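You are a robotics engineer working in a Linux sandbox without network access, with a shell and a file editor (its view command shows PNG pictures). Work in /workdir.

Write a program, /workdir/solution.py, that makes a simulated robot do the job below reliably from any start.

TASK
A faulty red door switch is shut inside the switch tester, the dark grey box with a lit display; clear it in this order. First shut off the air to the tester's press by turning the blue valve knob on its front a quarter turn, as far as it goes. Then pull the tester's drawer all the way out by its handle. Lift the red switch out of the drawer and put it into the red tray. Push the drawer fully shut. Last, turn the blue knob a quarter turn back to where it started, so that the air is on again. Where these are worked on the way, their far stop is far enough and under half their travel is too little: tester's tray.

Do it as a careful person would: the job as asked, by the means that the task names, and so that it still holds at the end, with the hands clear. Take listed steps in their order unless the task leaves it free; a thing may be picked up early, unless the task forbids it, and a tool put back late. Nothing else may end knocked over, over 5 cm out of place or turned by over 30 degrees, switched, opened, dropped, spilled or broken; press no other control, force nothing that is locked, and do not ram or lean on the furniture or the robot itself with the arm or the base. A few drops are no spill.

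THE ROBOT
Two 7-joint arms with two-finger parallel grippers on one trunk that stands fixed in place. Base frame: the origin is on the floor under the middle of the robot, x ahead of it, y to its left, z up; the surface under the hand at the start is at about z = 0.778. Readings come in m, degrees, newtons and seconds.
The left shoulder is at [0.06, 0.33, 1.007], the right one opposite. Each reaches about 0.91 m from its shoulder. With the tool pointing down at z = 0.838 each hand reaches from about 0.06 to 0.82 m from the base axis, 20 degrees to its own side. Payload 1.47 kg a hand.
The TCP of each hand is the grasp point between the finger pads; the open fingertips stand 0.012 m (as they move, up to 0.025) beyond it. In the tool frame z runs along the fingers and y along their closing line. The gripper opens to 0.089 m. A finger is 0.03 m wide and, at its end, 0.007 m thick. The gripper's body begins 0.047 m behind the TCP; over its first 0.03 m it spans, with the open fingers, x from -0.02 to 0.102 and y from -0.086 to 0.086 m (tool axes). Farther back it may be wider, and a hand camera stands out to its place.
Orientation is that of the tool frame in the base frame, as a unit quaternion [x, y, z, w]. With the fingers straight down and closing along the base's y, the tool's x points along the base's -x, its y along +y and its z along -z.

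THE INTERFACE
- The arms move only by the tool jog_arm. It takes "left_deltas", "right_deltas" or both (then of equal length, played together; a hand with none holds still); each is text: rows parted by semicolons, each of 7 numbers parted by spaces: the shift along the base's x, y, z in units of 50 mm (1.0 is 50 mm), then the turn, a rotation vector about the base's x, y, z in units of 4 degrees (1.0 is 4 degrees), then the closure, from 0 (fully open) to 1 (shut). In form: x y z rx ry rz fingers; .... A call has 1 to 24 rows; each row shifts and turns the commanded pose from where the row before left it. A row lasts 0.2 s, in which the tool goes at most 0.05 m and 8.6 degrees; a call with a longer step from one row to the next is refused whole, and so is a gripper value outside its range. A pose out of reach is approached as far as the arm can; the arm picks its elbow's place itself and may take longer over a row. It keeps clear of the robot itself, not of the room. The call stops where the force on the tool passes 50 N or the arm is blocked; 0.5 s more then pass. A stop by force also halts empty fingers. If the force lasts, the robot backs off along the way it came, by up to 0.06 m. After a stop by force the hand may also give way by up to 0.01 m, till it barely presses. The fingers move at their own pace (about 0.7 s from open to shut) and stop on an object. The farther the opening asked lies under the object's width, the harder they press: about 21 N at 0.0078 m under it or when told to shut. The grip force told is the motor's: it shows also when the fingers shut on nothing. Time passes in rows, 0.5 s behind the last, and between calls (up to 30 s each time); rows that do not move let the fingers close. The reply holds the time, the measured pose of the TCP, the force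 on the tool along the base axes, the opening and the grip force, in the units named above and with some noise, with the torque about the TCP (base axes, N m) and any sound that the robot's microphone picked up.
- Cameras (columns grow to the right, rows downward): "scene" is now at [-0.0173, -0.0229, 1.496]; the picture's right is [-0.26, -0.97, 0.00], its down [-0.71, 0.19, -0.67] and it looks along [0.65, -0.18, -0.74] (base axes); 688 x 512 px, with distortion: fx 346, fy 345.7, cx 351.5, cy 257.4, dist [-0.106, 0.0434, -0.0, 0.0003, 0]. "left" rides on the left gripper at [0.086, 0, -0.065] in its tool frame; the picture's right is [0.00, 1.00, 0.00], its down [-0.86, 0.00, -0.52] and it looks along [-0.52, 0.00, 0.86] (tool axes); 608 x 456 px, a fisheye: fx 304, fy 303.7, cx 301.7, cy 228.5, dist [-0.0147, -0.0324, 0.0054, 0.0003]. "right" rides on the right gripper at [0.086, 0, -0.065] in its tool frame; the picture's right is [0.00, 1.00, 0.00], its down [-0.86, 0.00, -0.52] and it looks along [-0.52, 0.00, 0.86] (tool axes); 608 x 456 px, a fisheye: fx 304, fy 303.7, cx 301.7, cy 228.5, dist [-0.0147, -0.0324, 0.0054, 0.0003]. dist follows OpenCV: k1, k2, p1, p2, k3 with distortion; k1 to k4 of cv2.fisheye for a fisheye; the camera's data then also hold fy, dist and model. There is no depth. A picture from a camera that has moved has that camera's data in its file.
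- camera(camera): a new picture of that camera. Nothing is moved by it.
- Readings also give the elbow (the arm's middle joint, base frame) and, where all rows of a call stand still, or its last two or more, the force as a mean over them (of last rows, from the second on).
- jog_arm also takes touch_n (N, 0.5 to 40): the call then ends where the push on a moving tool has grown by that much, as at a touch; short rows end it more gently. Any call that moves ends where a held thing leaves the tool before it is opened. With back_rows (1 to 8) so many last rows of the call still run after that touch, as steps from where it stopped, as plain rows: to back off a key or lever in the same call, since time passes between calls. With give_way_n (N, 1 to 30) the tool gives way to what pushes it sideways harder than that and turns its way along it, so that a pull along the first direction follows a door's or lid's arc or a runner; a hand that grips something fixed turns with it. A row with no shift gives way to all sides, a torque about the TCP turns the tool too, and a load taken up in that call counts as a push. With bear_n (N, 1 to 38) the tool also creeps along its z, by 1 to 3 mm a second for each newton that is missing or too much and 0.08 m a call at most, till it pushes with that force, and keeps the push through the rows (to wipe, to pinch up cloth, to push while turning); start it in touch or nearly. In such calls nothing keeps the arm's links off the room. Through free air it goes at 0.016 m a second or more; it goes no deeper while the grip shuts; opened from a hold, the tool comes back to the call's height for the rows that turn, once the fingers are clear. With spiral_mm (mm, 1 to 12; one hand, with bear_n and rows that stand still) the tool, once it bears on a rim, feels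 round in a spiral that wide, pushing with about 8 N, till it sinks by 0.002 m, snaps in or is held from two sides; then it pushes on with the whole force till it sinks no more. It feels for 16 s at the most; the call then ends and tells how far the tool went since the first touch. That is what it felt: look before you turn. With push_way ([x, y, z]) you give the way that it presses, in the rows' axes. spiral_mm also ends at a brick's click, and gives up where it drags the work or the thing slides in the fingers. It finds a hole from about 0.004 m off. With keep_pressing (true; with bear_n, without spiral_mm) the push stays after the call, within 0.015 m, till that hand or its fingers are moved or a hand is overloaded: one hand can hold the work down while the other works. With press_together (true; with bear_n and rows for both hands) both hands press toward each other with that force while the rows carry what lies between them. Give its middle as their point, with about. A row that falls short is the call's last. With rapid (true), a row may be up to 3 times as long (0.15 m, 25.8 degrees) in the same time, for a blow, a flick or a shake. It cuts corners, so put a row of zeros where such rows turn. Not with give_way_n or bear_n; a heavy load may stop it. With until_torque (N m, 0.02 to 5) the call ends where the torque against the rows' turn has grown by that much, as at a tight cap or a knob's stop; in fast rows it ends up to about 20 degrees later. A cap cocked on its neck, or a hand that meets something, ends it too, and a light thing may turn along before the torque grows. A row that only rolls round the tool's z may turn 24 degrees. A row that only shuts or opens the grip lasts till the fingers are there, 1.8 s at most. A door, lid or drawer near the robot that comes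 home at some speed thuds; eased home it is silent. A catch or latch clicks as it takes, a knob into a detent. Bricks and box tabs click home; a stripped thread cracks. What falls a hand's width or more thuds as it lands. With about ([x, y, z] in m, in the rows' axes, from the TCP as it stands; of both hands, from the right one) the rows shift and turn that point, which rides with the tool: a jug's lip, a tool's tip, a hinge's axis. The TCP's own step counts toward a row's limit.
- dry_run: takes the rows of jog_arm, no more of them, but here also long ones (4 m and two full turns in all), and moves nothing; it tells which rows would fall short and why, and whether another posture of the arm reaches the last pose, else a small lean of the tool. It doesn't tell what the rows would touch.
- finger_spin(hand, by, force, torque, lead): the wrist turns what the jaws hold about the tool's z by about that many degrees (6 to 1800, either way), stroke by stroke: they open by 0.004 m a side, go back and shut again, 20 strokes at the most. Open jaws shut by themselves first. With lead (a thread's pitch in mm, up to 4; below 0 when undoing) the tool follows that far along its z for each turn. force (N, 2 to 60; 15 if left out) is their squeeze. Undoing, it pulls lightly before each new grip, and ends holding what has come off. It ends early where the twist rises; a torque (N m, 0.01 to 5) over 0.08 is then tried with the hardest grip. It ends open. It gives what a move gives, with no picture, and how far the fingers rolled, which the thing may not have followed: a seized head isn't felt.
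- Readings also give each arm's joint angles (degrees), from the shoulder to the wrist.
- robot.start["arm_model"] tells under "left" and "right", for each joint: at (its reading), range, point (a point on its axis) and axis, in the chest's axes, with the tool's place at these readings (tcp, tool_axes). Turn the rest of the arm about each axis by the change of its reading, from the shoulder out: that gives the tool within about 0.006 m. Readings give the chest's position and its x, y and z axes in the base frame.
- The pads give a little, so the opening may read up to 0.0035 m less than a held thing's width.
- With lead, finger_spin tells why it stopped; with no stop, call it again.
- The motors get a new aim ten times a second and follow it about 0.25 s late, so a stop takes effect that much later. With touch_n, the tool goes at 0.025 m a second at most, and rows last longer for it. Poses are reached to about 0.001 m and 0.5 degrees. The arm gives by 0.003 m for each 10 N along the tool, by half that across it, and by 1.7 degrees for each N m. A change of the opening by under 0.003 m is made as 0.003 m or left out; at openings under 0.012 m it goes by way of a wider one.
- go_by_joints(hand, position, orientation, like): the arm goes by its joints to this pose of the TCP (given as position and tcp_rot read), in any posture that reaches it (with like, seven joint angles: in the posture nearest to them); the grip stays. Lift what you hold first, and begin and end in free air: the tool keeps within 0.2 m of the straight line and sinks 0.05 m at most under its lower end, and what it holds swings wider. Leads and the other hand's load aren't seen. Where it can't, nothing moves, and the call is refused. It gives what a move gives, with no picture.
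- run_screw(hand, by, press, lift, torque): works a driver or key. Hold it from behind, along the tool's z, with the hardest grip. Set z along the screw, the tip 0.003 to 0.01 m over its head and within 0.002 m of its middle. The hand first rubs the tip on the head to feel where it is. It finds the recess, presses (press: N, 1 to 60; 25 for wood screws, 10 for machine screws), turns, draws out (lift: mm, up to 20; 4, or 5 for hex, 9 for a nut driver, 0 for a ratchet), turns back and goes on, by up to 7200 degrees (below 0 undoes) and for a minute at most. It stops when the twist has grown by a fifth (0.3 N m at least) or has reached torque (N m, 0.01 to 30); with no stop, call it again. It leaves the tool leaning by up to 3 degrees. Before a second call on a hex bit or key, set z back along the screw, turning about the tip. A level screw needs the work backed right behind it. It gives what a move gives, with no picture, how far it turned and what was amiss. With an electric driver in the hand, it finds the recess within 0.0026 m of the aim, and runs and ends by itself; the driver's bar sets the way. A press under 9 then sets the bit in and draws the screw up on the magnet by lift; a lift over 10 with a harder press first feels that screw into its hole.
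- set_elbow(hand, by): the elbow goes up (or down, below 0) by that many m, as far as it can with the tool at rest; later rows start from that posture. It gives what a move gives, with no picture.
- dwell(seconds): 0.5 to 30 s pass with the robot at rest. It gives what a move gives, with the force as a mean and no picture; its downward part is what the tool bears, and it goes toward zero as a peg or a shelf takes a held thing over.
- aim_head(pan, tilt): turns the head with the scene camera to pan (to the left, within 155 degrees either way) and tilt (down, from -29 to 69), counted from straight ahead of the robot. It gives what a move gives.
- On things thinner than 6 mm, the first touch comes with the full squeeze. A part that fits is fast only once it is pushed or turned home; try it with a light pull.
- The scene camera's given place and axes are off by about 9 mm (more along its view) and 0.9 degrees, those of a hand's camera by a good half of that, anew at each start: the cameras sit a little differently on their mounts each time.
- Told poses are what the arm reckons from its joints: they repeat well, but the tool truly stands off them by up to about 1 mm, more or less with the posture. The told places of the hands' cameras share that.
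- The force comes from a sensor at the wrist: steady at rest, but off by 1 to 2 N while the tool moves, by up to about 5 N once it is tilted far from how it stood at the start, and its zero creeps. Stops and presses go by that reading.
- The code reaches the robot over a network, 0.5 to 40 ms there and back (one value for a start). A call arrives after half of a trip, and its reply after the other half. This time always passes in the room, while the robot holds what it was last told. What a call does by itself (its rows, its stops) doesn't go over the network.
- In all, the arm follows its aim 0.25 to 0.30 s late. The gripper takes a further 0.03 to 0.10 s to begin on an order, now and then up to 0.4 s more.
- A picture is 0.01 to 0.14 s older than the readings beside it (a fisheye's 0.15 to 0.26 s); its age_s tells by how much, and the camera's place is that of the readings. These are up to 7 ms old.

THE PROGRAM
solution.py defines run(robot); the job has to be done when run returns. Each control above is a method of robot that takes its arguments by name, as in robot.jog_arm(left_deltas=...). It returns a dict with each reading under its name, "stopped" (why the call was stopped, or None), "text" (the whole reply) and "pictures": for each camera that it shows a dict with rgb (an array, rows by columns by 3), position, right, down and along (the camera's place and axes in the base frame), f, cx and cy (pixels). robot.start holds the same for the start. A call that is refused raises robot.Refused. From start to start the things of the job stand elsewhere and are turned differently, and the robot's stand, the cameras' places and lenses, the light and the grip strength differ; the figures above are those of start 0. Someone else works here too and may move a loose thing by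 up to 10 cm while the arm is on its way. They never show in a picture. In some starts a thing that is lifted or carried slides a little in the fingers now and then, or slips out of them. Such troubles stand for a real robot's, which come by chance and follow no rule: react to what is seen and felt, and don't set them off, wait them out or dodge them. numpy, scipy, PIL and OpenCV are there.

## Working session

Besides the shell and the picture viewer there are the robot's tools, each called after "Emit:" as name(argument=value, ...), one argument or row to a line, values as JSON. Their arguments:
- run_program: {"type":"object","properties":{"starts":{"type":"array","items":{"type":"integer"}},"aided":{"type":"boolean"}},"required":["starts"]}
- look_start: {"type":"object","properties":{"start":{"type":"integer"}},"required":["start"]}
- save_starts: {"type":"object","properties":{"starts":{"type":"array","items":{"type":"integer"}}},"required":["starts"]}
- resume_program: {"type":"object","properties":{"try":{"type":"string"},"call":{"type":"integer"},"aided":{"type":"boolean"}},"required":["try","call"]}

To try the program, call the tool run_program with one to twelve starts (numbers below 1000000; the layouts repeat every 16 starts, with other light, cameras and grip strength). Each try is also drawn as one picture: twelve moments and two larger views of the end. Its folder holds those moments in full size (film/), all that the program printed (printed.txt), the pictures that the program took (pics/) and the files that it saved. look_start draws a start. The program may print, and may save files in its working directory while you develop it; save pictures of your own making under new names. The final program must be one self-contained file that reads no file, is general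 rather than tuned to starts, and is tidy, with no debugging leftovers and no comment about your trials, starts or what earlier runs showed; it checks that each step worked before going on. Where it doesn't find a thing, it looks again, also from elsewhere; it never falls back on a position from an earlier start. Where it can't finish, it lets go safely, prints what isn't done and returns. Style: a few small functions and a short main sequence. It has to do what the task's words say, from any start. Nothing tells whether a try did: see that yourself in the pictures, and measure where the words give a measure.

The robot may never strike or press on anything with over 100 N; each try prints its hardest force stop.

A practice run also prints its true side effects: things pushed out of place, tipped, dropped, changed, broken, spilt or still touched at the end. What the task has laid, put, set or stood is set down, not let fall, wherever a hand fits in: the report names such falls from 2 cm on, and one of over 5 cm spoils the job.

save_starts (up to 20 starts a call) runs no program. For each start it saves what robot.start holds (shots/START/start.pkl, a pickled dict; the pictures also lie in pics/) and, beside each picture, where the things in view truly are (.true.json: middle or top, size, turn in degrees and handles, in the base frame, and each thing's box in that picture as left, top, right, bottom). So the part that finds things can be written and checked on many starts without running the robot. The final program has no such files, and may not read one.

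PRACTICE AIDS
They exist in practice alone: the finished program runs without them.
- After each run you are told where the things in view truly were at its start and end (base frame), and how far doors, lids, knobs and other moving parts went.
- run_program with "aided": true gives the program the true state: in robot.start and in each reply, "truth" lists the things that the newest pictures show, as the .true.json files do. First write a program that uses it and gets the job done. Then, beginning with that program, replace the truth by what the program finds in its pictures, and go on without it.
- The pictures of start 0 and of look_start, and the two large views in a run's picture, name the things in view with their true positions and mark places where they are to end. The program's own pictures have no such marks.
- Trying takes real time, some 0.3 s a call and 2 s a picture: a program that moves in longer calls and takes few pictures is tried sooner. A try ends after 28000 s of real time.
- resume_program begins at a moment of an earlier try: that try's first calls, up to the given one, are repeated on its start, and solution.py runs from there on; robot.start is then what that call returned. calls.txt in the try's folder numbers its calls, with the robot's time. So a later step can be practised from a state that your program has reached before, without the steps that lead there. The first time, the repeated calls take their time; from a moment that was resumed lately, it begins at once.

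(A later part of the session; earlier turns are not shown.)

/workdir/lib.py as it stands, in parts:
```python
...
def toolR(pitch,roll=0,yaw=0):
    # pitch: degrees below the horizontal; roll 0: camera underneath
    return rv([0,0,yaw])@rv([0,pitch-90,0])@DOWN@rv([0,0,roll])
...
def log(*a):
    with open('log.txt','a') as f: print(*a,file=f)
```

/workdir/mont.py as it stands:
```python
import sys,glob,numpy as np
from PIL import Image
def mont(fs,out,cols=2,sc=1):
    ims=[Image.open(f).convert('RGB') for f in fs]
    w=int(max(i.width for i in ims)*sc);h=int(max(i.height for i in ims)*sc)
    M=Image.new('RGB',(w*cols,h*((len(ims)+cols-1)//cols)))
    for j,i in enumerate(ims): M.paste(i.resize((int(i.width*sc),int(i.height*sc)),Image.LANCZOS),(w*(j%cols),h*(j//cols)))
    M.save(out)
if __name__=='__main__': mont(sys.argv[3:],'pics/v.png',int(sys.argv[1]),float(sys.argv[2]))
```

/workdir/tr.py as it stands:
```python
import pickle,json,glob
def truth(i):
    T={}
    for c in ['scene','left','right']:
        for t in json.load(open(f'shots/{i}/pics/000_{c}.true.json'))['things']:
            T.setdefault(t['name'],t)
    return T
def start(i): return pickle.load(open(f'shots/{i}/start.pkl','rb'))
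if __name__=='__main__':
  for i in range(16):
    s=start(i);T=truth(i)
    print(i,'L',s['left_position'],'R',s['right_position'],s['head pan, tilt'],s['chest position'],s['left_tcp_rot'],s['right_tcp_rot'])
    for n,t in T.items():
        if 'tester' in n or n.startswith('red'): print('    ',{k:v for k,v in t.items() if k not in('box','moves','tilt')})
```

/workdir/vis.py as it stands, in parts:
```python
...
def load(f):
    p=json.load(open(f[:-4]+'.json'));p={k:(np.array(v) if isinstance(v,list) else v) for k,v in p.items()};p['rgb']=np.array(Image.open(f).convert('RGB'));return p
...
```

Emit:
resume_program(
  try="runs/005_start4",
  call=31,
  aided=true,
)

```text
start 4: the program ran to its end; ended at 70 s after 31 calls; force stops 0; side effects: none; picture: runs/006_start4/film.png
truly, at the start (base frame, m): tester's air valve middle [0.908, 0.095, 0.968], turned to 90.0 degrees (shut 0.0, open 90.0); tester's tray middle [1.003, 0.197, 0.837], slid to 0.0 (shut 0.0, open 0.19); red reject tray middle [0.457, 0.169, 0.8], turned 41.0 degrees
truly, at the end (base frame, m): tester's air valve middle [0.908, 0.095, 0.968], turned to -0.0 degrees (shut 0.0, open 90.0); tester's tray middle [0.813, 0.197, 0.837], slid to 0.19 (shut 0.0, open 0.19); red master switch middle [0.461, 0.169, 0.793], turned -90.0 degrees; red reject tray middle [0.457, 0.169, 0.8], turned 41.0 degrees; rubber cover middle [0.444, 0.169, 0.793], turned -90.0 degrees; cover's boot middle [0.433, 0.183, 0.793], slid to 0.0 (shut 0.0, open 0.004); rubber cover middle [0.714, 0.301, 0.791], turned -90.0 degrees; covered door switch middle [0.731, 0.301, 0.791], turned -90.0 degrees; green OK tray middle [0.73, 0.035, 0.802], turned -90.0 degrees; rubber cover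 middle [0.759, 0.293, 0.791], turned -90.0 degrees
truly, parts that move: tester's air valve turns from 0 (shut) to 90 (open) degrees: 90 at the start, -0 to 90 on the way, -0 at the end; tester's tray slides from 0 (shut) to 190 (open) mm: 0 at the start, 0 to 190 on the way, 190 at the end; start button slides from 0 (shut) to 4 (open) mm: -0 at the start, -0 to -0 on the way, -0 at the end; count reset button slides from 0 (shut) to 4 (open) mm: -0 at the start, -0 to -0 on the way, -0 at the end; tester's power switch turns from 0 (shut) to 90 (open) degrees: 90 at the start, 90 to 90 on the way, 90 at the end; cover's boot slides from 0 (shut) to 4 (open) mm: 0 at the start, 0 to 0 on the way, 0 at the end; tester's ram slides from 0 (shut) to 27 (open) mm: -0 at the start, -0 to -0 on the way, -0 at the end; switch plunger slides from 0 (shut) to 8 (open) mm: 0.1 at the start, 0.1 to 0.1 on the way, 0.1 at the end
0.018, 0.028], 'yaw': -90.0, 'tilt': 90, 'foot_top_z': [0.837, 0.855]}, {'name': 'red reject tray', 'centre': [0.457, 0.169, 0.8], 'size': [0.17, 0.12, 0.045], 'yaw': 41.0, 'tilt': 0, 'foot_top_z': [0.778, 0.823]}, {'name': 'start button', 'centre': [0.915, 0.235, 0.968], 'handles': [[0.911, 0.235, 0.968]], 'moves': 'slides', 'axis': [1.0, 0.0, 0.0], 'now': -0.0, 'shut_open': [0.0, 0.004]}, {'name': 'count reset button', 'centre': [0.915, 0.165, 0.968], 'handles': [[0.911, 0.165, 0.968]], 'moves': 'slides', 'axis': [1.0, 0.0, 0.0], 'now': -0.0, 'shut_open': [0.0, 0.004]}, {'name': "tester's power switch", 'centre': [0.908, 0.305, 0.968], 'handles': [[0.902, 0.305, 0.968]], 'moves': 'turns', 'axis': [1.0, 0.0, 0.0], 'pivot': [0.92, 0.305, 0.968], 'now': 90.0, 'shut_open': [0.0, 90.0]}, {'name': 'rubber cover', 'centre': [0.883, 0.197, 0.846], 'size': [0.05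, 0.022, 0.015], 'yaw': -90.0, 'tilt': 90, 'foot_top_z': [0.835, 0.857]}, {'name': 'covered door switch', 'centre': [0.776, 0.293, 0.791], 'size': [0.045, 0.018, 0.028], 'yaw': -90.0, 'tilt': 90, 'foot_top_z': [0.782, 0.8]}, {'name': 'rubber cover', 'centre': [0.759, 0.293, 0.791], 'size': [0.05, 0.022, 0.015], 'yaw': -90.0, 'tilt': 90, 'foot_top_z': [0.78, 0.802]}, {'name': "cover's boot", 'centre': [0.749, 0.307, 0.791], 'handles': [[0.747, 0.307, 0.791]], 'moves': 'slides', 'axis': [1.0, 0.0, 0.0], 'now': 0.0, 'shut_open': [0.0, 0.004]}, {'name': 'covered door switch', 'centre': [0.731, 0.301, 0.791], 'size': [0.045, 0.018, 0.028], 'yaw': -90.0, 'tilt': 90, 'foot_top_z': [0.782, 0.8]}, {'name': 'rubber cover', 'centre': [0.714, 0.301, 0.791], 'size': [0.05, 0.022, 0.015], 'yaw': -90.0, 'tilt': 90, 'foot_top_z': [0.78, 0.802]}, {'name': "cover's boot", 'centre': [0.704, 0.315, 0.791], 'handles': [[0.702, 0.315, 0.791]], 'moves': 'slides', 'axis': [1.0, 0.0, 0.0], 'now': 0.0, 'shut_open': [0.0, 0.004]}, {'name': 'green OK tray', 'centre': [0.73, 0.035, 0.802], 'size': [0.17, 0.12, 0.045], 'yaw': -90.0, 'tilt': 0, 'foot_top_z': [0.78, 0.825]}, {'name': 'bare door switch', 'centre': [0.875, 0.401, 0.801], 'size': [0.045, 0.018, 0.028], 'yaw': -74.0, 'tilt': 64, 'foot_top_z': [0.778, 0.824]}], 'pictures': {}}
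-90 left hand would fall short: row 1 (row 1: joint 2, 7 at its end (1 is at the shoulder); short by 0.001 m and 16.0 degrees; another posture of the arm reaches the last pose)
-60 every row is in reach
-30 every row is in reach
30 every row is in reach
60 every row is in reach
90 every row is in reach
```

```bash
cd /workdir; head -3 runs/006_start4/printed.txt | sed "s/'truth'.*//" | cut -c1-700; sed 's/ T \[[^]]*\]//' runs/006_start4/log.txt| cut -c1-190; python3 mont.py 4 .65 $(ls runs/006_start4/pics/*.png | tail -12)
```

```text
68 {'stopped': None, 'text': 'left hand would fall short: row 1 (row 1: the arm is stretched; short by 0.083 m and 2.0 degrees; no clear posture reaches the last pose from here; it does with the tool turned by [0.0, -30.0, 0.0] degrees about the base axes)', 'left hand would fall short': 'row 1 (row 1: the arm is stretched; short by 0.083 m and 2.0 degrees; no clear posture reaches the last pose from here; it does with the tool turned by [0.0, -30.0, 0.0] degrees about the base axes)', 
62 {'stopped': None, 'text': 'left hand would fall short: row 1 (row 1: the arm is stretched; short by 0.023 m and 0.0 degrees; no clear posture reaches the last pose from here; it does with the tool turned by [0.0, -30.0, 0.0] degrees about the base axes)', 'left hand would fall short': 'row 1 (row 1: the arm is stretched; short by 0.023 m and 0.0 degrees; no clear posture reaches the last pose from here; it does with the tool turned by [0.0, -30.0, 0.0] degrees about the base axes)', 
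56 {'stopped': None, 'text': 'every row is in reach', 'every row is in reach': '', 
t 50.9 p [0.8516 0.1965 0.9148] err [-0.1 -0.5 -0.4] 0.2 F [-0.1, 0.1, -0.3] w 0.0687 0.1 q [-2.2, 53.2, 21.9, 62.1, -36.2, 36.7, -150.3] stop None
t 54.0 p [0.8849 0.196  0.866 ] err [-0.4 -1.   0.5] 0.0 F [-0.1, 0.1, 0.0] w 0.0687 0.0 q [1.7, 68.0, 21.2, 42.9, -35.2, 39.8, -154.8] stop None
t 55.6 p [0.885  0.1962 0.8663] err [0.1 0.2 0.3] 0.2 F [0.0, 0.1, 2.0] w 0.0501 27.5 q [1.6, 67.9, 21.2, 43.1, -35.2, 39.6, -154.7] stop None
t 58.1 p [0.8824 0.1957 0.9047] err [ 0.4 -0.5 -1.6] 0.1 F [-0.2, 0.0, 0.1] w 0.0501 27.4 q [1.5, 64.4, 22.0, 43.3, -34.3, 43.0, -155.7] stop None
t 60.0 p [0.8323 0.1963 0.9648] err [-0.1  0.6  0.1] 0.2 F [-0.2, 0.1, -0.1] w 0.0501 27.4 q [-4.0, 45.5, 23.7, 67.5, -34.7, 39.2, -150.6] stop None
t 63.7 p [0.4558 0.1686 0.9792] err [-1.2 -0.4 -0.8] 0.2 F [0.4, 0.3, 0.0] w 0.0501 27.4 q [-11.5, -18.0, 32.8, 133.0, 7.8, 53.3, -163.3] stop None
t 65.0 p [0.4572 0.1691 0.85  ] err [0.2 0.1 0. ] 0.0 F [0.2, 0.0, 0.2] w 0.0501 27.8 q [-13.3, -2.7, 36.5, 143.7, -4.5, 29.5, -152.9] stop None
t 67.6 p [0.4571 0.1693 0.8181] err [ 0.1  0.3 28.1] 0.2 F [-0.2, 0.1, 1.2] w 0.0501 27.5 q [-13.4, 3.3, 35.6, 144.7, -13.7, 24.1, -145.8] stop stopped in row 10 (left hand): the force on th
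t 68.6 p [0.4571 0.1693 0.818 ] err [ 0.   0.  -0.1] 0.0 F [0.1, -0.1, 0.2] w 0.0669 0.0 q [-13.4, 3.3, 35.6, 144.7, -13.7, 24.1, -145.8] stop None
t 70.1 p [0.4568 0.1685 0.98  ] err [-0.2 -0.5  0. ] 0.1 F [-0.2, -0.2, -0.1] w 0.0669 0.1 q [-9.3, -17.4, 30.8, 132.8, 6.7, 53.2, -162.5] stop None
```

View /workdir/pics/v.png

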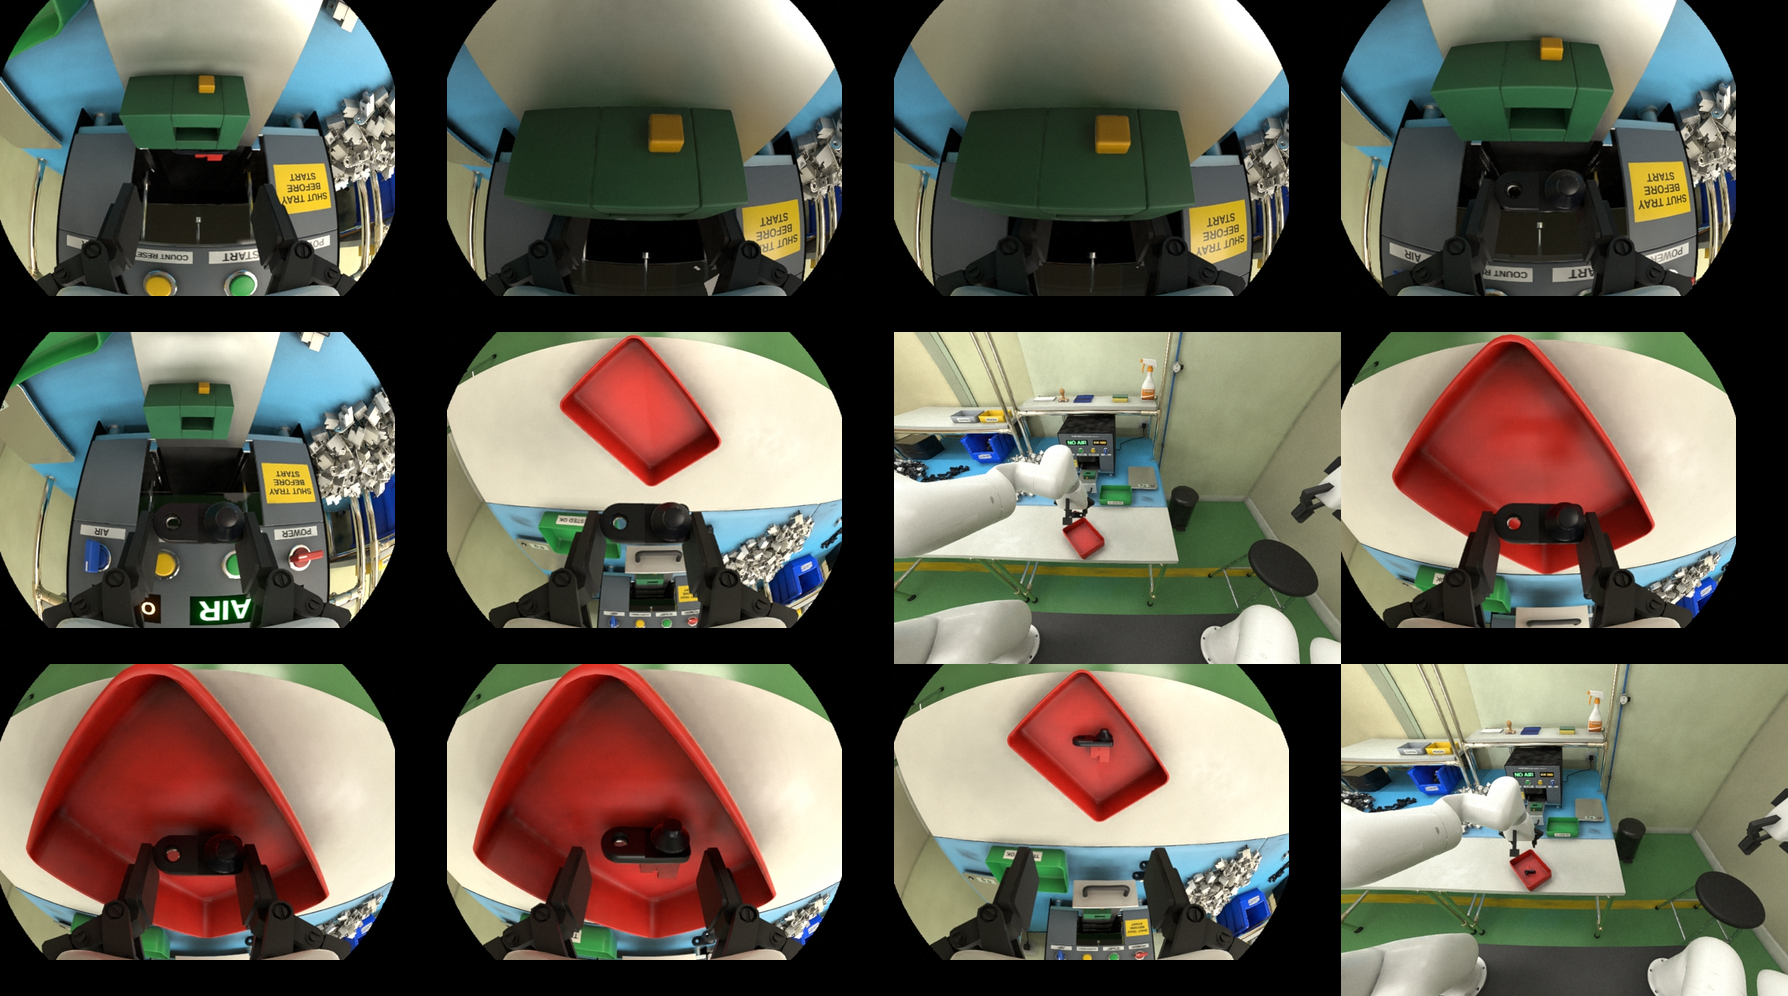

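```bash
cd /workdir; cat > main.py <<'E'
"""Clear the faulty red switch out of the switch tester, with the air shut off meanwhile."""
import cv2
import numpy as np
from scipy.optimize import least_squares
from scipy.spatial.transform import Rotation

# The tester's frame, in m: origin on its front in the middle of the row of controls,
# x into the tester, y to the left, z up.
BENCH = -0.190
VALVE = np.array([-0.013, -0.105, 0.0])
HANDLE = np.array([-0.041, 0.0, -0.110])
DRAWER_FACE, DRAWER_TRAVEL = -0.004, 0.190
NEST_BACK, NEST_TOP, PLATE = -0.056, -0.105, -0.133
# What a switch can lie on with the drawer out: height, x range, y range.
SUPPORTS = [(NEST_TOP, (-0.094, NEST_BACK), (-0.046, 0.021)),
            (PLATE, (-0.192, 0.03), (-0.047, 0.047)),
            (BENCH, (-0.75, 0.0), (-0.55, 0.55))]
# Patches on the front, in mm: right, down, width, height, colour. The MARKS are flat.
PANEL_GREY = (75, 82, 95)
MARKS = [(-50, -46, 120, 31, (5, 25, 10)), (75, -46, 74, 30, (25, 8, 5)),
         (-105, 90, 67, 51, (185, 160, 30))]
MARKS += [(u, 30, 57, 11, (165, 170, 170)) for u in (-105, -35, 35, 105)]
TRIM = [(-50, -46, 102, 20, (130, 190, 150)), (75, -46, 64, 15, (170, 140, 90)),
        (0, 62, 130, 46, (15, 15, 15)), (-105, 4, 24, 22, (170, 40, 35)),
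        (-35, 2, 20, 20, (45, 150, 80)), (35, 2, 20, 20, (190, 160, 35)),
        (105, 4, 24, 22, (35, 70, 170))]

BENCH_HEIGHT = 0.778
TRAY_SIZE, TRAY_HEIGHT = np.array([0.17, 0.12]), 0.045
FULL_OPENING, FINGERTIP, HALF_FINGER = 0.089, 0.023, 0.015
CAMERA_BELOW, CAMERA_RIGHT, CAMERA_ABOVE = 0, -90, 180
# Rough joint angles that select the way in which the wrist is bent.
WRIST_UP, WRIST_DOWN = [0, 0, 0, 140, 0, -40, 0], [20, 0, 20, 100, 0, 80, -140]
UP = np.array([0.0, 0.0, 1.0])


class Failed(Exception):
    """A step could not be done."""


def turn(x=0.0, y=0.0, z=0.0):
    return Rotation.from_rotvec([x, y, z], degrees=True).as_matrix()


def aim(heading, pitch, roll):
    """Tool axes with the fingers pointing along `heading`, `pitch` degrees below level."""
    return turn(z=heading) @ turn(y=pitch + 90) @ turn(z=roll)


def wrap(angle, period):
    return (angle + period / 2) % period - period / 2


class Frame:
    """An upright frame: an origin and a heading in degrees."""

    def __init__(self, origin, heading):
        self.origin, self.heading = np.array(origin, float), heading
        self.axes = turn(z=heading)

    def at(self, x, y, z):
        return self.origin + np.stack(np.broadcast_arrays(x, y, z), -1) @ self.axes.T

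    def front(self, right_mm, down_mm):
        return self.at(0.0, -right_mm / 1000, -down_mm / 1000)

    def local(self, point):
        return (point - self.origin) @ self.axes


class Hand:
    """One arm with its gripper and its camera."""

    def __init__(self, robot, side, readings):
        self.robot, self.side, self.readings = robot, side, readings
        self.opening, self.mount = FULL_OPENING, np.zeros(6)

    def read(self, name):
        return np.array(self.readings[f"{self.side}_{name}"])

    @property
    def pos(self):
        return self.read("position")

    @property
    def rot(self):
        return Rotation.from_quat(self.read("tcp_rot")).as_matrix()

    def rows(self, path, step=0.03, degrees=7.0):
        """Rows that lead in straight lines through the poses of `path`."""
        rows, closure = [], 1 - self.opening / FULL_OPENING
        for (pos0, rot0), (pos1, rot1) in zip([(self.pos, self.rot)] + path, path):
            shift = pos1 - pos0
            spin = Rotation.from_matrix(rot1 @ rot0.T).as_rotvec(degrees=True)
            n = 1 + int(max(np.linalg.norm(shift) / step, np.linalg.norm(spin) / degrees))
            rows += [" ".join(f"{v:.4f}" for v in (*shift / n / 0.05, *spin / n / 4, closure))] * n
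        return rows

    def jog(self, pos=None, rot=None, step=0.03, degrees=7.0, **limits):
        """Move in a straight line; tell whether something stopped the move."""
        goal = (self.pos if pos is None else pos, self.rot if rot is None else rot)
        rows = self.rows([goal], step, degrees)
        for i in range(0, len(rows), 24):
            deltas = {f"{self.side}_deltas": ";".join(rows[i:i + 24])}
            self.readings = self.robot.jog_arm(**deltas, **limits)
            if self.readings["stopped"]:
                return True
        return False

    def move(self, pos, rot=None, **options):
        """Move through free air; the hand has to arrive."""
        self.jog(pos, rot, **options)
        if np.linalg.norm(self.pos - pos) > 0.008:
            raise Failed(f"the hand did not get to {np.round(pos, 3)}")

    def swing(self, pos, rot, posture):
        self.readings = self.robot.go_by_joints(
            hand=self.side, position=pos.tolist(),
            orientation=Rotation.from_matrix(rot).as_quat().tolist(), like=posture)

    def reaches(self, *path):
        rows = self.rows(list(path), step=0.1, degrees=30)
        return "fall short" not in self.robot.dry_run(**{f"{self.side}_deltas": ";".join(rows)})["text"]

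    def grip(self, opening):
        self.opening = opening
        self.jog()

    def holds(self, least, most):
        return self.opening == 0 and least < self.read("grip_width") < most

    def grip_fixed(self):
        """Shut the fingers on something fixed and move to where they no longer strain it."""
        before = self.read("contact_force")
        self.grip(0)
        self.jog()
        strain = (self.read("contact_force") - before) @ self.rot[:, 1]
        if abs(strain) > 3:
            self.jog(self.pos + 0.00015 * strain * self.rot[:, 1])

    def picture(self):
        self.readings = self.robot.dwell(seconds=0.6)
        return self.robot.camera(camera=self.side)["pictures"][self.side]

    def look(self):
        return remount(self.picture(), self.mount)


# ---------------------------------------------------------------- seeing

def camera_axes(pic):
    return np.array([pic["right"], pic["down"], pic["along"]])


def remount(pic, mount):
    """The picture with its camera shifted (m) and turned (degrees) in its own axes."""
    axes = camera_axes(pic)
    right, down, along = turn(*mount[3:]).T @ axes
    return dict(pic, position=pic["position"] + mount[:3] @ axes, right=right, down=down, along=along)


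def project(pic, points):
    x, y, z = np.moveaxis((points - pic["position"]) @ camera_axes(pic).T, -1, 0)
    k = pic["dist"]
    if pic["model"] == "fisheye":
        r = np.hypot(x, y) + 1e-9
        a = np.minimum(np.arctan2(r, z), 1.5)
        scale = a * np.polyval([k[3], k[2], k[1], k[0], 1], a * a) / r
        u, v = x * scale, y * scale
    else:
        x, y = x / np.maximum(z, 0.02), y / np.maximum(z, 0.02)
        r2 = x * x + y * y
        scale = np.polyval([k[4], k[1], k[0], 1], r2)
        u = x * scale + 2 * k[2] * x * y + k[3] * (r2 + 2 * x * x)
        v = y * scale + 2 * k[3] * x * y + k[2] * (r2 + 2 * y * y)
    return np.stack([u * pic["f"] + pic["cx"], v * pic["fy"] + pic["cy"]], -1)


def sample(pic, points):
    """The colours that the picture shows at a grid of points in the room."""
    pixels = np.clip(project(pic, points), -9, 9999).astype(np.float32)
    return cv2.remap(pic["rgb"], pixels[..., 0], pixels[..., 1], cv2.INTER_LINEAR).astype(np.float32)


def is_red(rgb):
    r, g, b = np.moveaxis(rgb, -1, 0)
    return (r > 45) & (r > 1.7 * np.maximum(g, b)) & (g - b < 0.22 * r)


def is_blue(rgb):
    r, g, b = np.moveaxis(rgb, -1, 0)
    return (b > 35) & (b > 1.7 * r) & (b > 1.4 * g)


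def search_front(pic, xs, y, span_mm, headings):
    """Slide a sketch of the tester's front over upright planes; give the best place or None."""
    u, v = np.meshgrid(np.arange(-140, 141, 4), np.arange(-85, 146, 4))
    sketch = np.full(u.shape + (3,), PANEL_GREY, np.float32)
    for right, down, width, height, colour in MARKS + TRIM:
        sketch[(abs(u - right) <= width / 2) & (abs(v - down) <= height / 2)] = colour
    sketch = cv2.GaussianBlur(sketch, (0, 0), 1)
    u, v = np.meshgrid(np.arange(-140 - span_mm, 141 + span_mm, 4), np.arange(-125, 186, 4))
    best, found = 0.65, None
    for plane in (Frame([x, y, BENCH_HEIGHT - BENCH], h) for x in xs for h in headings):
        view = cv2.GaussianBlur(sample(pic, plane.front(u, v)), (0, 0), 0.8)
        _, score, _, (i, j) = cv2.minMaxLoc(cv2.matchTemplate(view, sketch, cv2.TM_CCOEFF_NORMED))
        if score > best:
            best, found = score, Frame(plane.front(4 * i - span_mm, 4 * j - 40), plane.heading)
    return found


def find_mark(pic, tester, mark, reach):
    """The pixel of a mark's middle, sought within `reach` mm of where it is expected, or None."""
    right, down, width, height, colour = mark
    u, v = np.meshgrid(*(np.arange(-(s // 2) - 5 - reach, s // 2 + 6 + reach) for s in (width, height)))
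    inside = np.minimum(width / 2 - abs(u), height / 2 - abs(v))[reach:-reach, reach:-reach]
    blend = np.clip(inside / 1.5 + 0.5, 0, 1)[..., None]
    sketch = (blend * colour + (1 - blend) * PANEL_GREY).astype(np.float32)
    border = (inside < (4 if height > 20 else height)).astype(np.float32)
    scores = cv2.matchTemplate(sample(pic, tester.front(right + u, down + v)), sketch,
                               cv2.TM_CCOEFF_NORMED, mask=border)
    scores = np.nan_to_num(scores, posinf=0, neginf=0)
    _, score, _, (i, j) = cv2.minMaxLoc(scores)
    if score < 0.7 or min(i, j) == 0 or max(i, j) == 2 * reach:
        return None
    du, dv = ((a - c) / (2 * (a - 2 * b + c) - 1e-9) for a, b, c in (scores[j, i - 1:i + 2], scores[j - 1:j + 2, i]))
    return project(pic, tester.front(right + i + du - reach, down + j + dv - reach))


def fit_tester(pics, tester, mount):
    """Fit the tester's place and the hand camera's mounting error to the marks in `pics`."""
    def misfit(x):
        frame, views = Frame(x[:3], x[3]), [remount(pic, x[4:]) for pic in pics]
        pixels = [2 * (project(views[i], frame.front(*mark[:2])) - pixel) for i, mark, pixel in seen]
        return np.concatenate(pixels + [x[4:] / [0.005, 0.005, 0.008, 0.5, 0.5, 0.5]])

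    for reach in (14, 6, 4):
        seen = [(i, mark, find_mark(remount(pic, mount), tester, mark, reach))
                for i, pic in enumerate(pics) for mark in MARKS]
        seen = [item for item in seen if item[2] is not None]
        if len(seen) < 3 * len(pics):
            raise Failed("too few of the labels on the tester's front are seen")
        x = least_squares(misfit, np.r_[tester.origin, tester.heading, mount], loss="soft_l1", x_scale="jac").x
        tester, mount = Frame(x[:3], x[3]), x[4:]
    return tester, mount


def red_patches(pic, frame, z, xs, ys, cell):
    """The red patches on a level plane of `frame`, each as its points (x, y) in that frame."""
    x, y = np.meshgrid(np.arange(*xs, cell), np.arange(*ys, cell))
    red = is_red(sample(pic, frame.at(x, y, z))).astype(np.uint8)
    count, labels = cv2.connectedComponents(cv2.morphologyEx(red, cv2.MORPH_CLOSE, np.ones((3, 3))))
    return [np.c_[x[labels == n], y[labels == n]].astype(np.float32) for n in range(1, count)]


def find_tray(pic, tester):
    """The frame of the red tray's rim, x along its length, and whether all of it shows; or None."""
    patches = red_patches(pic, tester, BENCH + TRAY_HEIGHT, (-0.85, 0.0), (-0.7, 0.7), 0.002)
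    points = max(patches, key=len, default=[])
    if len(points) * 0.002 ** 2 < 0.2 * TRAY_SIZE.prod():
        return None, False
    middle, size, angle = cv2.minAreaRect(points)
    excess = np.sort(size)[::-1] - TRAY_SIZE
    tray = Frame(tester.at(*middle, BENCH + TRAY_HEIGHT), tester.heading + angle + 90 * (size[0] < size[1]))
    return tray, excess.min() > -0.012 and excess.max() < 0.035


def cover_beside(pic, body):
    """The frame of the black cover on the red switch body, x toward the body, and its contrast."""
    x, y = np.meshgrid(np.linspace(-0.004, 0.005, 5), np.r_[-0.033, -0.029, np.linspace(-0.021, 0.021, 15), 0.029, 0.033])
    options = []
    for heading in range(-180, 180, 4):
        for side in (-1, 1):
            cover = Frame(Frame(body, heading).at(-0.018, side * 0.010, 0.003), heading)
            light = np.log(sample(pic, cover.at(x, y, 0.0)).max(-1) + 20).mean(1)
            options.append((min(light[:2].mean(), light[-2:].mean()) - light[2:-2].mean(), cover))
    return max(options, key=lambda option: option[0])


def find_switch(pic, tester):
    """The frame of the red switch's cover, at the height of what it lies on; or None."""
    for z, xs, ys in SUPPORTS:
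        wide = [(low - 0.03, high + 0.03) for low, high in (xs, ys)]
        for points in red_patches(pic, tester, z + 0.017, *wide, 0.001):
            x, y = points.mean(0)
            if 120 < len(points) < 1400 and xs[0] < x < xs[1] and ys[0] < y < ys[1]:
                contrast, cover = cover_beside(pic, tester.at(x, y, z + 0.017))
                if contrast > 0.3:
                    return Frame(cover.at(0.0, 0.0, -0.020), cover.heading)
    return None


def valve_shows(pic, tester, air_on):
    """Whether the knob's blade is seen level (air on) or upright (air off)."""
    def blue_ends(y, z):
        depth, along = np.meshgrid([-0.023, -0.021, -0.019], [-0.015, -0.013, 0.013, 0.015])
        blue = is_blue(sample(pic, tester.at(depth, VALVE[1] + y * along, z * along)))
        return min(blue[:2].mean(), blue[2:].mean())

    return (blue_ends(1, 0) - blue_ends(0, 1)) * (1 if air_on else -1) > 0.25


E
cat > t6.py <<'E'
from main import *
from vis import load
import tr,glob,time,lib
np.set_printoptions(precision=1,suppress=True,linewidth=170)
print(abs(aim(10,30,-90)-lib.toolR(30,-90,10)).max())
for i in [4,13,9,2,7,5]:
    T=tr.truth(i);O=np.array(T["tester's air valve"]['pivot'])+[0,.105,0]
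    fs=sorted(glob.glob(f'runs/005_start{i}/pics/*.png'));fs=[f for f in fs if '/000_' not in f]
    P=[load(f) for f in fs];t=time.time()
    te=search_front(P[0],np.arange(.55,1.15,.015),0,700,(-15,0,15));t1=time.time()-t
    tray,w=find_tray(P[0],te);print(i,(te.origin-O)*1e3,te.heading,round(t1,1),'tray',(tray.origin-T['red reject tray']['centre'])[:2]*1e3,round(wrap(tray.heading-T['red reject tray']['yaw'],180)),w)
    te=search_front(P[1],te.origin[0]+np.arange(-.08,.08,.01),te.origin[1],100,te.heading+np.array([-8,0,8]))
    te,m=fit_tester(P[1:2],te,np.zeros(6));te,m=fit_tester(P[1:7]+P[-2:],te,m)
    print('   ',(te.origin-O)*1e3,round(te.heading,2),[ (int(valve_shows(remount(p,m),te,True)),int(valve_shows(remount(p,m),te,False))) for p in P[1:]])
    for p in P[-2:]:
        t=time.time();s=find_switch(remount(p,m),te);print('    sw',s and ((s.origin-O-[-.037,-.003,-.133])*1e3,s.heading),round(time.time()-t,2))
E
python3 t6.py
```

```text
4.440892098500626e-16
4 [  5.   0. -12.] 0 1.4 tray [-10.8   0.9] -1 True
    [0.9 0.7 0.2] 0.07 [(1, 0), (1, 0), (0, 0), (1, 0), (0, 1), (0, 1), (0, 0), (0, 1)]
    sw (array([-41.7,   0.4,  28.2]), -4) 0.02
    sw (array([0.5, 4.3, 0.2]), -8) 0.02
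13 [ 25. -14.   0.] 0 1.0 tray [  7.1 -14.1] 0 True
    [-0.4 -0.7 -0.2] 0.1 [(1, 0), (1, 0), (1, 0), (1, 0), (0, 1), (0, 1), (0, 0), (0, 0)]
    sw (array([-38.3,  -2.3,  27.8]), 4) 0.03
    sw (array([-0.6,  1.2, -0.2]), -4) 0.04
9 [-25. -26.   0.] 0 1.2 tray [-29.  -17.9] -1 True
    [-0.1 -0.7  1.1] 0.57 [(1, 0), (1, 0), (0, 0), (1, 0), (0, 1), (0, 1), (0, 0), (0, 1)]
    sw (array([-44.7,   1.1,  29.1]), -4) 0.02
    sw (array([0.4, 3.5, 1.1]), -8) 0.02
2 [5. 6. 0.] 0 1.0 tray [-8.  -0.3] 0 True
    [-2.7  1.5  1.5] 0.55 [(1, 0), (1, 0), (1, 0), (1, 0), (0, 1), (0, 1), (0, 0), (0, 1)]
    sw (array([-43.1,  -0.8,  29.5]), 4) 0.02
    sw (array([-3.7,  4.5,  1.5]), -8) 0.03
7 [30. 20. -8.] 0 1.1 tray [-0.2  9.5] 0 True
    [ 0.1  0.5 -0.6] 0.39 [(1, 0), (1, 0), (1, 0), (1, 0), (0, 1), (0, 0), (0, 0), (0, 1)]
    sw (array([-41.1,   1.6,  27.4]), -4) 0.02
    sw (array([ 2. ,  4.4, -0.6]), -12) 0.02
5 [20. 14.  0.] 0 1.0 tray [ 8.9 -2.4] 1 True
    [-0.2  0.1  0.6] 0.4 [(1, 0), (1, 0), (0, 0), (1, 0), (0, 1), (0, 0), (0, 0), (0, 1)]
    sw (array([-40.8,   1.3,  28.6]), -4) 0.02
    sw (array([2.4, 1.9, 0.6]), -4) 0.02
```

```bash
cd /workdir; python3 - <<'E'
s=open('main.py').read()
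a=s.index('def find_switch');b=s.index('def valve_shows')
s=s[:a]+'''def find_switch(pics, tester):
    """The frame of the red switch's cover, at the height of what it lies on; or None.

    That height is the one at which two pictures agree on the place of the red body.
    """
    pairs = []
    for z, xs, ys in SUPPORTS:
        wide = [(low - 0.03, high + 0.03) for low, high in (xs, ys)]
        first, second = ([points.mean(0) for points in red_patches(pic, tester, z + 0.017, *wide, 0.001)
                          if 120 < len(points) < 1400] for pic in pics)
        pairs += [(np.linalg.norm(a - b), tester.at(*(a + b) / 2, z + 0.017)) for a in first for b in second
                  if xs[0] < a[0] < xs[1] and ys[0] < a[1] < ys[1]]
    for apart, body in sorted(pairs, key=lambda pair: pair[0]):
        contrast, cover = cover_beside(pics, body)
        if apart < 0.012 and contrast > 0.3:
            return Frame(cover.at(0.0, 0.0, -0.020), cover.heading)
    return None


def tray_is_at(pic, tray):
    """Whether nothing but red, and the dark of the fingers and the cover, shows inside the rim."""
    rgb = sample(pic, tray.at(*np.meshgrid(np.arange(-0.074, 0.075, 0.002), np.arange(-0.048, 0.049, 0.002)), 0.0))
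    red = is_red(rgb)
    return red.mean() > 0.4 and (~red & (rgb.max(-1) > 90)).mean() < 0.04


def tray_holds_switch(pic, tray):
    """Whether the switch's black cover shows on the tray's floor."""
    x, y = np.meshgrid(np.arange(-0.074, 0.075, 0.001), np.arange(-0.050, 0.051, 0.001))
    red = sample(pic, tray.at(x, y, 0.022 - TRAY_HEIGHT))[..., 0]
    return 300 < (red < 0.3 * np.median(red)).sum() < 2500


'''+s[b:]
s=s.replace('def cover_beside(pic, body)','def cover_beside(pics, body)').replace("light = np.log(sample(pic, cover.at(x, y, 0.0)).max(-1) + 20).mean(1)","light = np.mean([np.log(sample(pic, cover.at(x, y, 0.0)).max(-1) + 20) for pic in pics], (0, 2))")
s+='''# ---------------------------------------------------------------- doing

def survey(robot):
    """Draw both hands out of the way; find the tester and the red tray with the head camera."""
    readings = robot.start
    for side, y in (("left", 0.45), ("right", -0.45)):
        hand = Hand(robot, side, readings)
        hand.jog(np.array([0.25, y, 1.2]))
        readings = hand.readings
    tester = tray = None
    for pan, tilt in ((0, 45), (20, 50), (-20, 50), (0, 32), (40, 45), (-40, 45)):
        readings = robot.aim_head(pan=pan, tilt=tilt)
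        robot.dwell(seconds=0.5)
        pic = robot.camera(camera="scene")["pictures"]["scene"]
        tester = tester or search_front(pic, np.arange(0.55, 1.15, 0.015), 0.0, 700, (0, -15, 15))
        tray = tester and find_tray(pic, tester)[0]
        if tray:
            return Hand(robot, "left" if tester.origin[1] > 0 else "right", readings), tester, tray
    raise Failed("the red tray was not found" if tester else "the tester was not found")


def face_tester(hand, tester):
    hand.swing(tester.at(-0.21, 0.0, 0.06), aim(tester.heading, 15, CAMERA_ABOVE), WRIST_UP)


def measure_tester(hand, tester):
    """Refine the tester's place, and the hand camera's mounting, from three close views."""
    face_tester(hand, tester)
    for y in (0.0, 0.05, -0.05):
        hand.move(tester.at(-0.21, y, 0.06))
        pics = [hand.picture()]
        found = search_front(pics[0], tester.origin[0] + np.arange(-0.08, 0.08, 0.01), tester.origin[1], 100,
                             tester.heading + np.array([0, -7, 7]))
        if found:
            break
    else:
        raise Failed("the hand camera does not see the tester")
    tester, hand.mount = fit_tester(pics, found, hand.mount)
    for place, pitch, roll in (((-0.16, 0.0, 0.03), 35, CAMERA_ABOVE), ((-0.14, -0.03, 0.0), 10, CAMERA_RIGHT),
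                               ((-0.11, VALVE[1], 0.0), 0, CAMERA_RIGHT)):
        hand.move(tester.at(*place), aim(tester.heading, pitch, roll))
        pics.append(hand.picture())
        tester, hand.mount = fit_tester(pics, tester, hand.mount)
    return tester


def turn_valve(hand, tester, air_on):
    """Take the knob's blade end on and roll it against its stop."""
    ahead, sense = tester.axes[:, 0], 1 if air_on else -1
    start = aim(tester.heading, 0, CAMERA_ABOVE if air_on else CAMERA_RIGHT)
    grasp = tester.at(*VALVE) - (FINGERTIP + 0.002) * ahead
    for _ in range(3):
        hand.opening = 0.034
        hand.move(grasp - 0.07 * ahead, start)
        hand.move(grasp - 0.025 * ahead, start, step=0.015)
        hand.jog(grasp, start, step=0.005, touch_n=6)
        hand.grip_fixed()
        rolled = 0.0
        if hand.holds(0.005, 0.012):
            for torque in (0.35, 0.6):
                hand.jog(rot=start @ turn(z=sense * 97), degrees=4.2, until_torque=torque)
                rolled = sense * Rotation.from_matrix(start.T @ hand.rot).as_rotvec(degrees=True)[2]
                if rolled > 87:
                    break
        hand.grip(0.034)
        hand.move(grasp - 0.075 * ahead, step=0.015)
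        if rolled > 87 and valve_shows(hand.look(), tester, air_on):
            return
    raise Failed("the knob did not turn to its stop")


def pull_drawer(hand, tester):
    rot = aim(tester.heading, 33, CAMERA_RIGHT)
    grasp = tester.at(*HANDLE) - 0.007 * rot[:, 2]
    for _ in range(3):
        hand.opening = 0.036
        hand.move(grasp - 0.07 * rot[:, 2], rot)
        hand.jog(grasp, rot, step=0.005, touch_n=6)
        hand.grip_fixed()
        stopped = hand.holds(0.006, 0.014) and hand.jog(
            tester.at(*tester.local(hand.pos) * [0, 1, 1] + [HANDLE[0] - DRAWER_TRAVEL - 0.025, 0, 0]),
            step=0.005, touch_n=12)
        out = stopped and hand.holds(0.006, 0.014) and tester.local(hand.pos)[0] < HANDLE[0] - DRAWER_TRAVEL
        grasp = hand.pos
        hand.grip(0.036)
        hand.move(grasp - 0.04 * rot[:, 2], step=0.015)
        if out:
            hand.move(hand.pos + 0.11 * UP)
            return
    raise Failed("the drawer did not come out to its stop")


def push_drawer(hand, tester):
    """Straddle the handle and push on the drawer's face with the fingertips."""
    rot, z = aim(tester.heading, 33, CAMERA_RIGHT), HANDLE[2] + 0.004
    shut = DRAWER_FACE - 0.036
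    hand.opening = 0.046
    hand.move(tester.at(shut - DRAWER_TRAVEL - 0.045, 0.0, 0.0), rot)
    hand.move(tester.at(shut - DRAWER_TRAVEL - 0.045, 0.0, z), rot, step=0.02)
    for force in (9, 18):
        stopped = hand.jog(tester.at(shut + 0.012, 0.0, z), rot, step=0.005, touch_n=force)
        if stopped and tester.local(hand.pos)[0] > shut - 0.005:
            hand.move(hand.pos - 0.07 * rot[:, 2], step=0.015)
            hand.move(tester.at(-0.13, -0.04, -0.02))
            return
    raise Failed("the drawer did not go shut")


def locate_switch(hand, tester):
    """Look for the switch in pairs of views, first in the drawer, then farther out on the bench."""
    for x, z, pitch in ((-0.10, 0.03, 65), (-0.25, 0.06, 85), (-0.42, 0.08, 88)):
        pics, rot = [], aim(tester.heading, pitch, CAMERA_BELOW)
        for y in (0.04, -0.04):
            hand.move(tester.at(x, y, z), rot)
            pics.append(hand.look())
        cover = find_switch(pics, tester)
        if cover:
            return cover
    raise Failed("the red switch was not found")


def grasps(tester, cover):
    """Poses that take the cover by its ends, the best first."""
    x, y, z = tester.local(cover.origin)
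    behind_nest = x > NEST_BACK and abs(z - PLATE) < 0.01
    square = tester.heading + wrap(cover.heading - tester.heading, 180)
    for pitch in (66, 61, 56, 52) if behind_nest else (85, 75, 65):
        sin, cos = np.sin(np.radians(pitch)), np.cos(np.radians(pitch))
        for heading in [tester.heading] if behind_nest else [square, square - 180 * np.sign(square)]:
            rot = aim(heading, pitch, CAMERA_BELOW)
            middle = cover.at(0.004, 0.0, 0.011)
            if behind_nest:
                clear_of_nest = NEST_BACK + (HALF_FINGER + 0.004 + (NEST_TOP - z - 0.011) * cos) / sin
                middle = tester.at(max(x + 0.004, clear_of_nest), y, z + 0.011)
            yield middle + ((0.008 - HALF_FINGER * cos) / sin - FINGERTIP) * rot[:, 2], rot


def pick_switch(hand, tester, cover):
    """Take the switch and lift it over the drawer's front; tell whether it is in the fingers."""
    for pos, rot in grasps(tester, cover):
        above = pos - (tester.at(0, 0, -0.01) - pos)[2] / -rot[2, 2] * rot[:, 2] * 1.0
        if hand.reaches((above, rot), (pos, rot), (pos + 0.04 * UP, rot)):
            break
    else:
        raise Failed("the red switch is out of reach")
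    hand.opening = 0.070
    hand.move(above, rot)
    hand.move(pos - 0.05 * rot[:, 2], rot, step=0.02)
    hand.jog(pos, rot, step=0.005, touch_n=5)
    hand.grip(0)
    if not hand.holds(0.03, 0.06):
        hand.grip(0.070)
    hand.jog(hand.pos + 0.04 * UP - 0.004 * rot[:, 2], step=0.008)
    hand.jog(above, step=0.015)
    return hand.holds(0.015, 0.06)


def tray_grip(hand, tester, tray):
    """Tool axes, within reach, with the fingers' closing line well along the tray's length."""
    along = wrap(tray.heading + 90 - tester.heading, 180)
    for slack in (20, 40, 60, 90):
        for offset in (along, along - 180 * np.sign(along)):
            rot = aim(tester.heading + np.sign(offset) * max(abs(offset) - slack, 0), 82, CAMERA_BELOW)
            if abs(offset) - slack < 75 and hand.reaches((tray.origin + 0.14 * UP, rot), (tray.origin - 0.02 * UP, rot)):
                return rot
    raise Failed("the red tray is out of reach")


def view_tray(hand, tester, tray):
    """Go over the tray until all of it is seen; give its frame and the hand's last picture."""
    for dx, dy, dz in ((0, 0, 0), (0, 0, 0), (0, 0, 0.05), (-0.06, 0, 0.1), (0, 0.1, 0.1), (0, -0.1, 0.1)):
        rot = tray_grip(hand, tester, tray)
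        hand.jog(tray.origin + [dx, dy, 0.14 + dz] + 0.03 * rot[:, 0], rot, step=0.025)
        pic = hand.look()
        seen, whole = find_tray(pic, tester)
        tray = seen or tray
        if whole:
            return tray, pic
    raise Failed("the red tray was lost from sight")


def set_down(hand, floor):
    """Lower the switch until it touches, let go and lift the hand."""
    hand.jog(np.r_[hand.pos[:2], floor + FINGERTIP - 0.003], step=0.004, touch_n=3)
    hand.grip(hand.read("grip_width") + 0.016)
    hand.jog(hand.pos + 0.07 * UP, step=0.015)


def place_switch(hand, tester, tray):
    """Carry the switch to the tray and set it down there; give the tray's newest place."""
    for _ in range(4):
        tray, _ = view_tray(hand, tester, tray)
        if not hand.holds(0.015, 0.06):
            break
        hand.jog(tray.origin + 0.06 * UP, tray_grip(hand, tester, tray), step=0.02)
        if not hand.holds(0.015, 0.06):
            break
        if tray_is_at(hand.look(), tray):
            set_down(hand, tray.origin[2] - TRAY_HEIGHT)
            break
    return tray


def move_switch(hand, tester, tray):
    """Bring the switch into the red tray, fetching it again if it is missed or slips."""
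    hand.opening = FULL_OPENING
    hand.swing(tester.at(-0.17, 0.0, 0.04), aim(tester.heading, 65, CAMERA_BELOW), WRIST_DOWN)
    for _ in range(5):
        hand.opening = FULL_OPENING
        if pick_switch(hand, tester, locate_switch(hand, tester)):
            tray = place_switch(hand, tester, tray)
            if hand.holds(0.015, 0.06):
                raise Failed("the red tray does not stay in place")
            hand.opening = FULL_OPENING
            tray, pic = view_tray(hand, tester, tray)
            if tray_holds_switch(pic, tray):
                return
    raise Failed("the red switch could not be brought into the tray")


def let_go(hand, tester):
    """Set down or release whatever is in the fingers and draw back."""
    if hand.holds(0.015, 0.06):
        set_down(hand, tester.origin[2] + BENCH)
    else:
        hand.grip(max(hand.opening, 0.036))
        hand.jog(hand.pos - 0.06 * hand.rot[:, 2], step=0.015)


def run(robot):
    to_do = ["shut off the air", "pull the drawer out", "put the red switch into the red tray",
             "push the drawer shut", "turn the air on"]
    hand = tester = None
    try:
        hand, tester, tray = survey(robot)
        tester = measure_tester(hand, tester)
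        turn_valve(hand, tester, air_on=False)
        to_do.pop(0)
        pull_drawer(hand, tester)
        to_do.pop(0)
        move_switch(hand, tester, tray)
        to_do.pop(0)
        face_tester(hand, tester)
        push_drawer(hand, tester)
        to_do.pop(0)
        turn_valve(hand, tester, air_on=True)
        to_do.pop(0)
        hand.jog(tester.at(-0.21, -0.05, 0.06))
    except (Failed, robot.Refused) as trouble:
        print(f"Stopped: {trouble}. Not done: {', '.join(to_do)}.")
        if hand:
            let_go(hand, tester)
'''
s=s.replace("above = pos - (tester.at(0, 0, -0.01) - pos)[2] / -rot[2, 2] * rot[:, 2] * 1.0","above = pos + (tester.origin[2] - 0.01 - pos[2]) / rot[2, 2] * rot[:, 2]")
open('main.py','w').write(s)
E
cat > dbg.py <<'E'


def _log(*a):
    with open('log.txt','a') as f: print(*a,file=f)
def _fmt(r):
    if isinstance(r,Frame): return 'F(%s %.1f)'%(np.round(r.origin,4).tolist(),r.heading)
    if isinstance(r,tuple): return '('+', '.join(map(_fmt,r))+')'
    if isinstance(r,(dict,Hand)): return '.'
    if isinstance(r,np.ndarray): return str(np.round(r,3).tolist()) if r.size<7 else 'R'
    return str(r)
def _wrap(n):
    f=globals()[n]
    def g(*a,**k):
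        r=f(*a,**k);_log('>>',n,_fmt(r));return r
    globals()[n]=g
for _n in 'survey fit_tester measure_tester turn_valve valve_shows pull_drawer push_drawer find_switch cover_beside find_tray tray_is_at tray_holds_switch pick_switch place_switch'.split():
    if _n in globals(): _wrap(_n)
_jog=Hand.jog
def _j(s,pos=None,rot=None,**k):
    r=_jog(s,pos,rot,**k);l=s.readings
    _log('t',l['clock'],s.pos.tolist(),None if pos is None else np.round((s.pos-pos)*1e3,1).tolist(),'F',s.read('contact_force').tolist(),'T',s.read('ft_torque').tolist(),'w',s.read('grip_width'),'q',np.round(s.read('joint angles')).astype(int).tolist(),(l['stopped'] or '')[:130],l.get('heard',''))
    return r
Hand.jog=_j
E
cat main.py dbg.py > solution.py; python3 -c "import solution"
```

```text
(no output)
```

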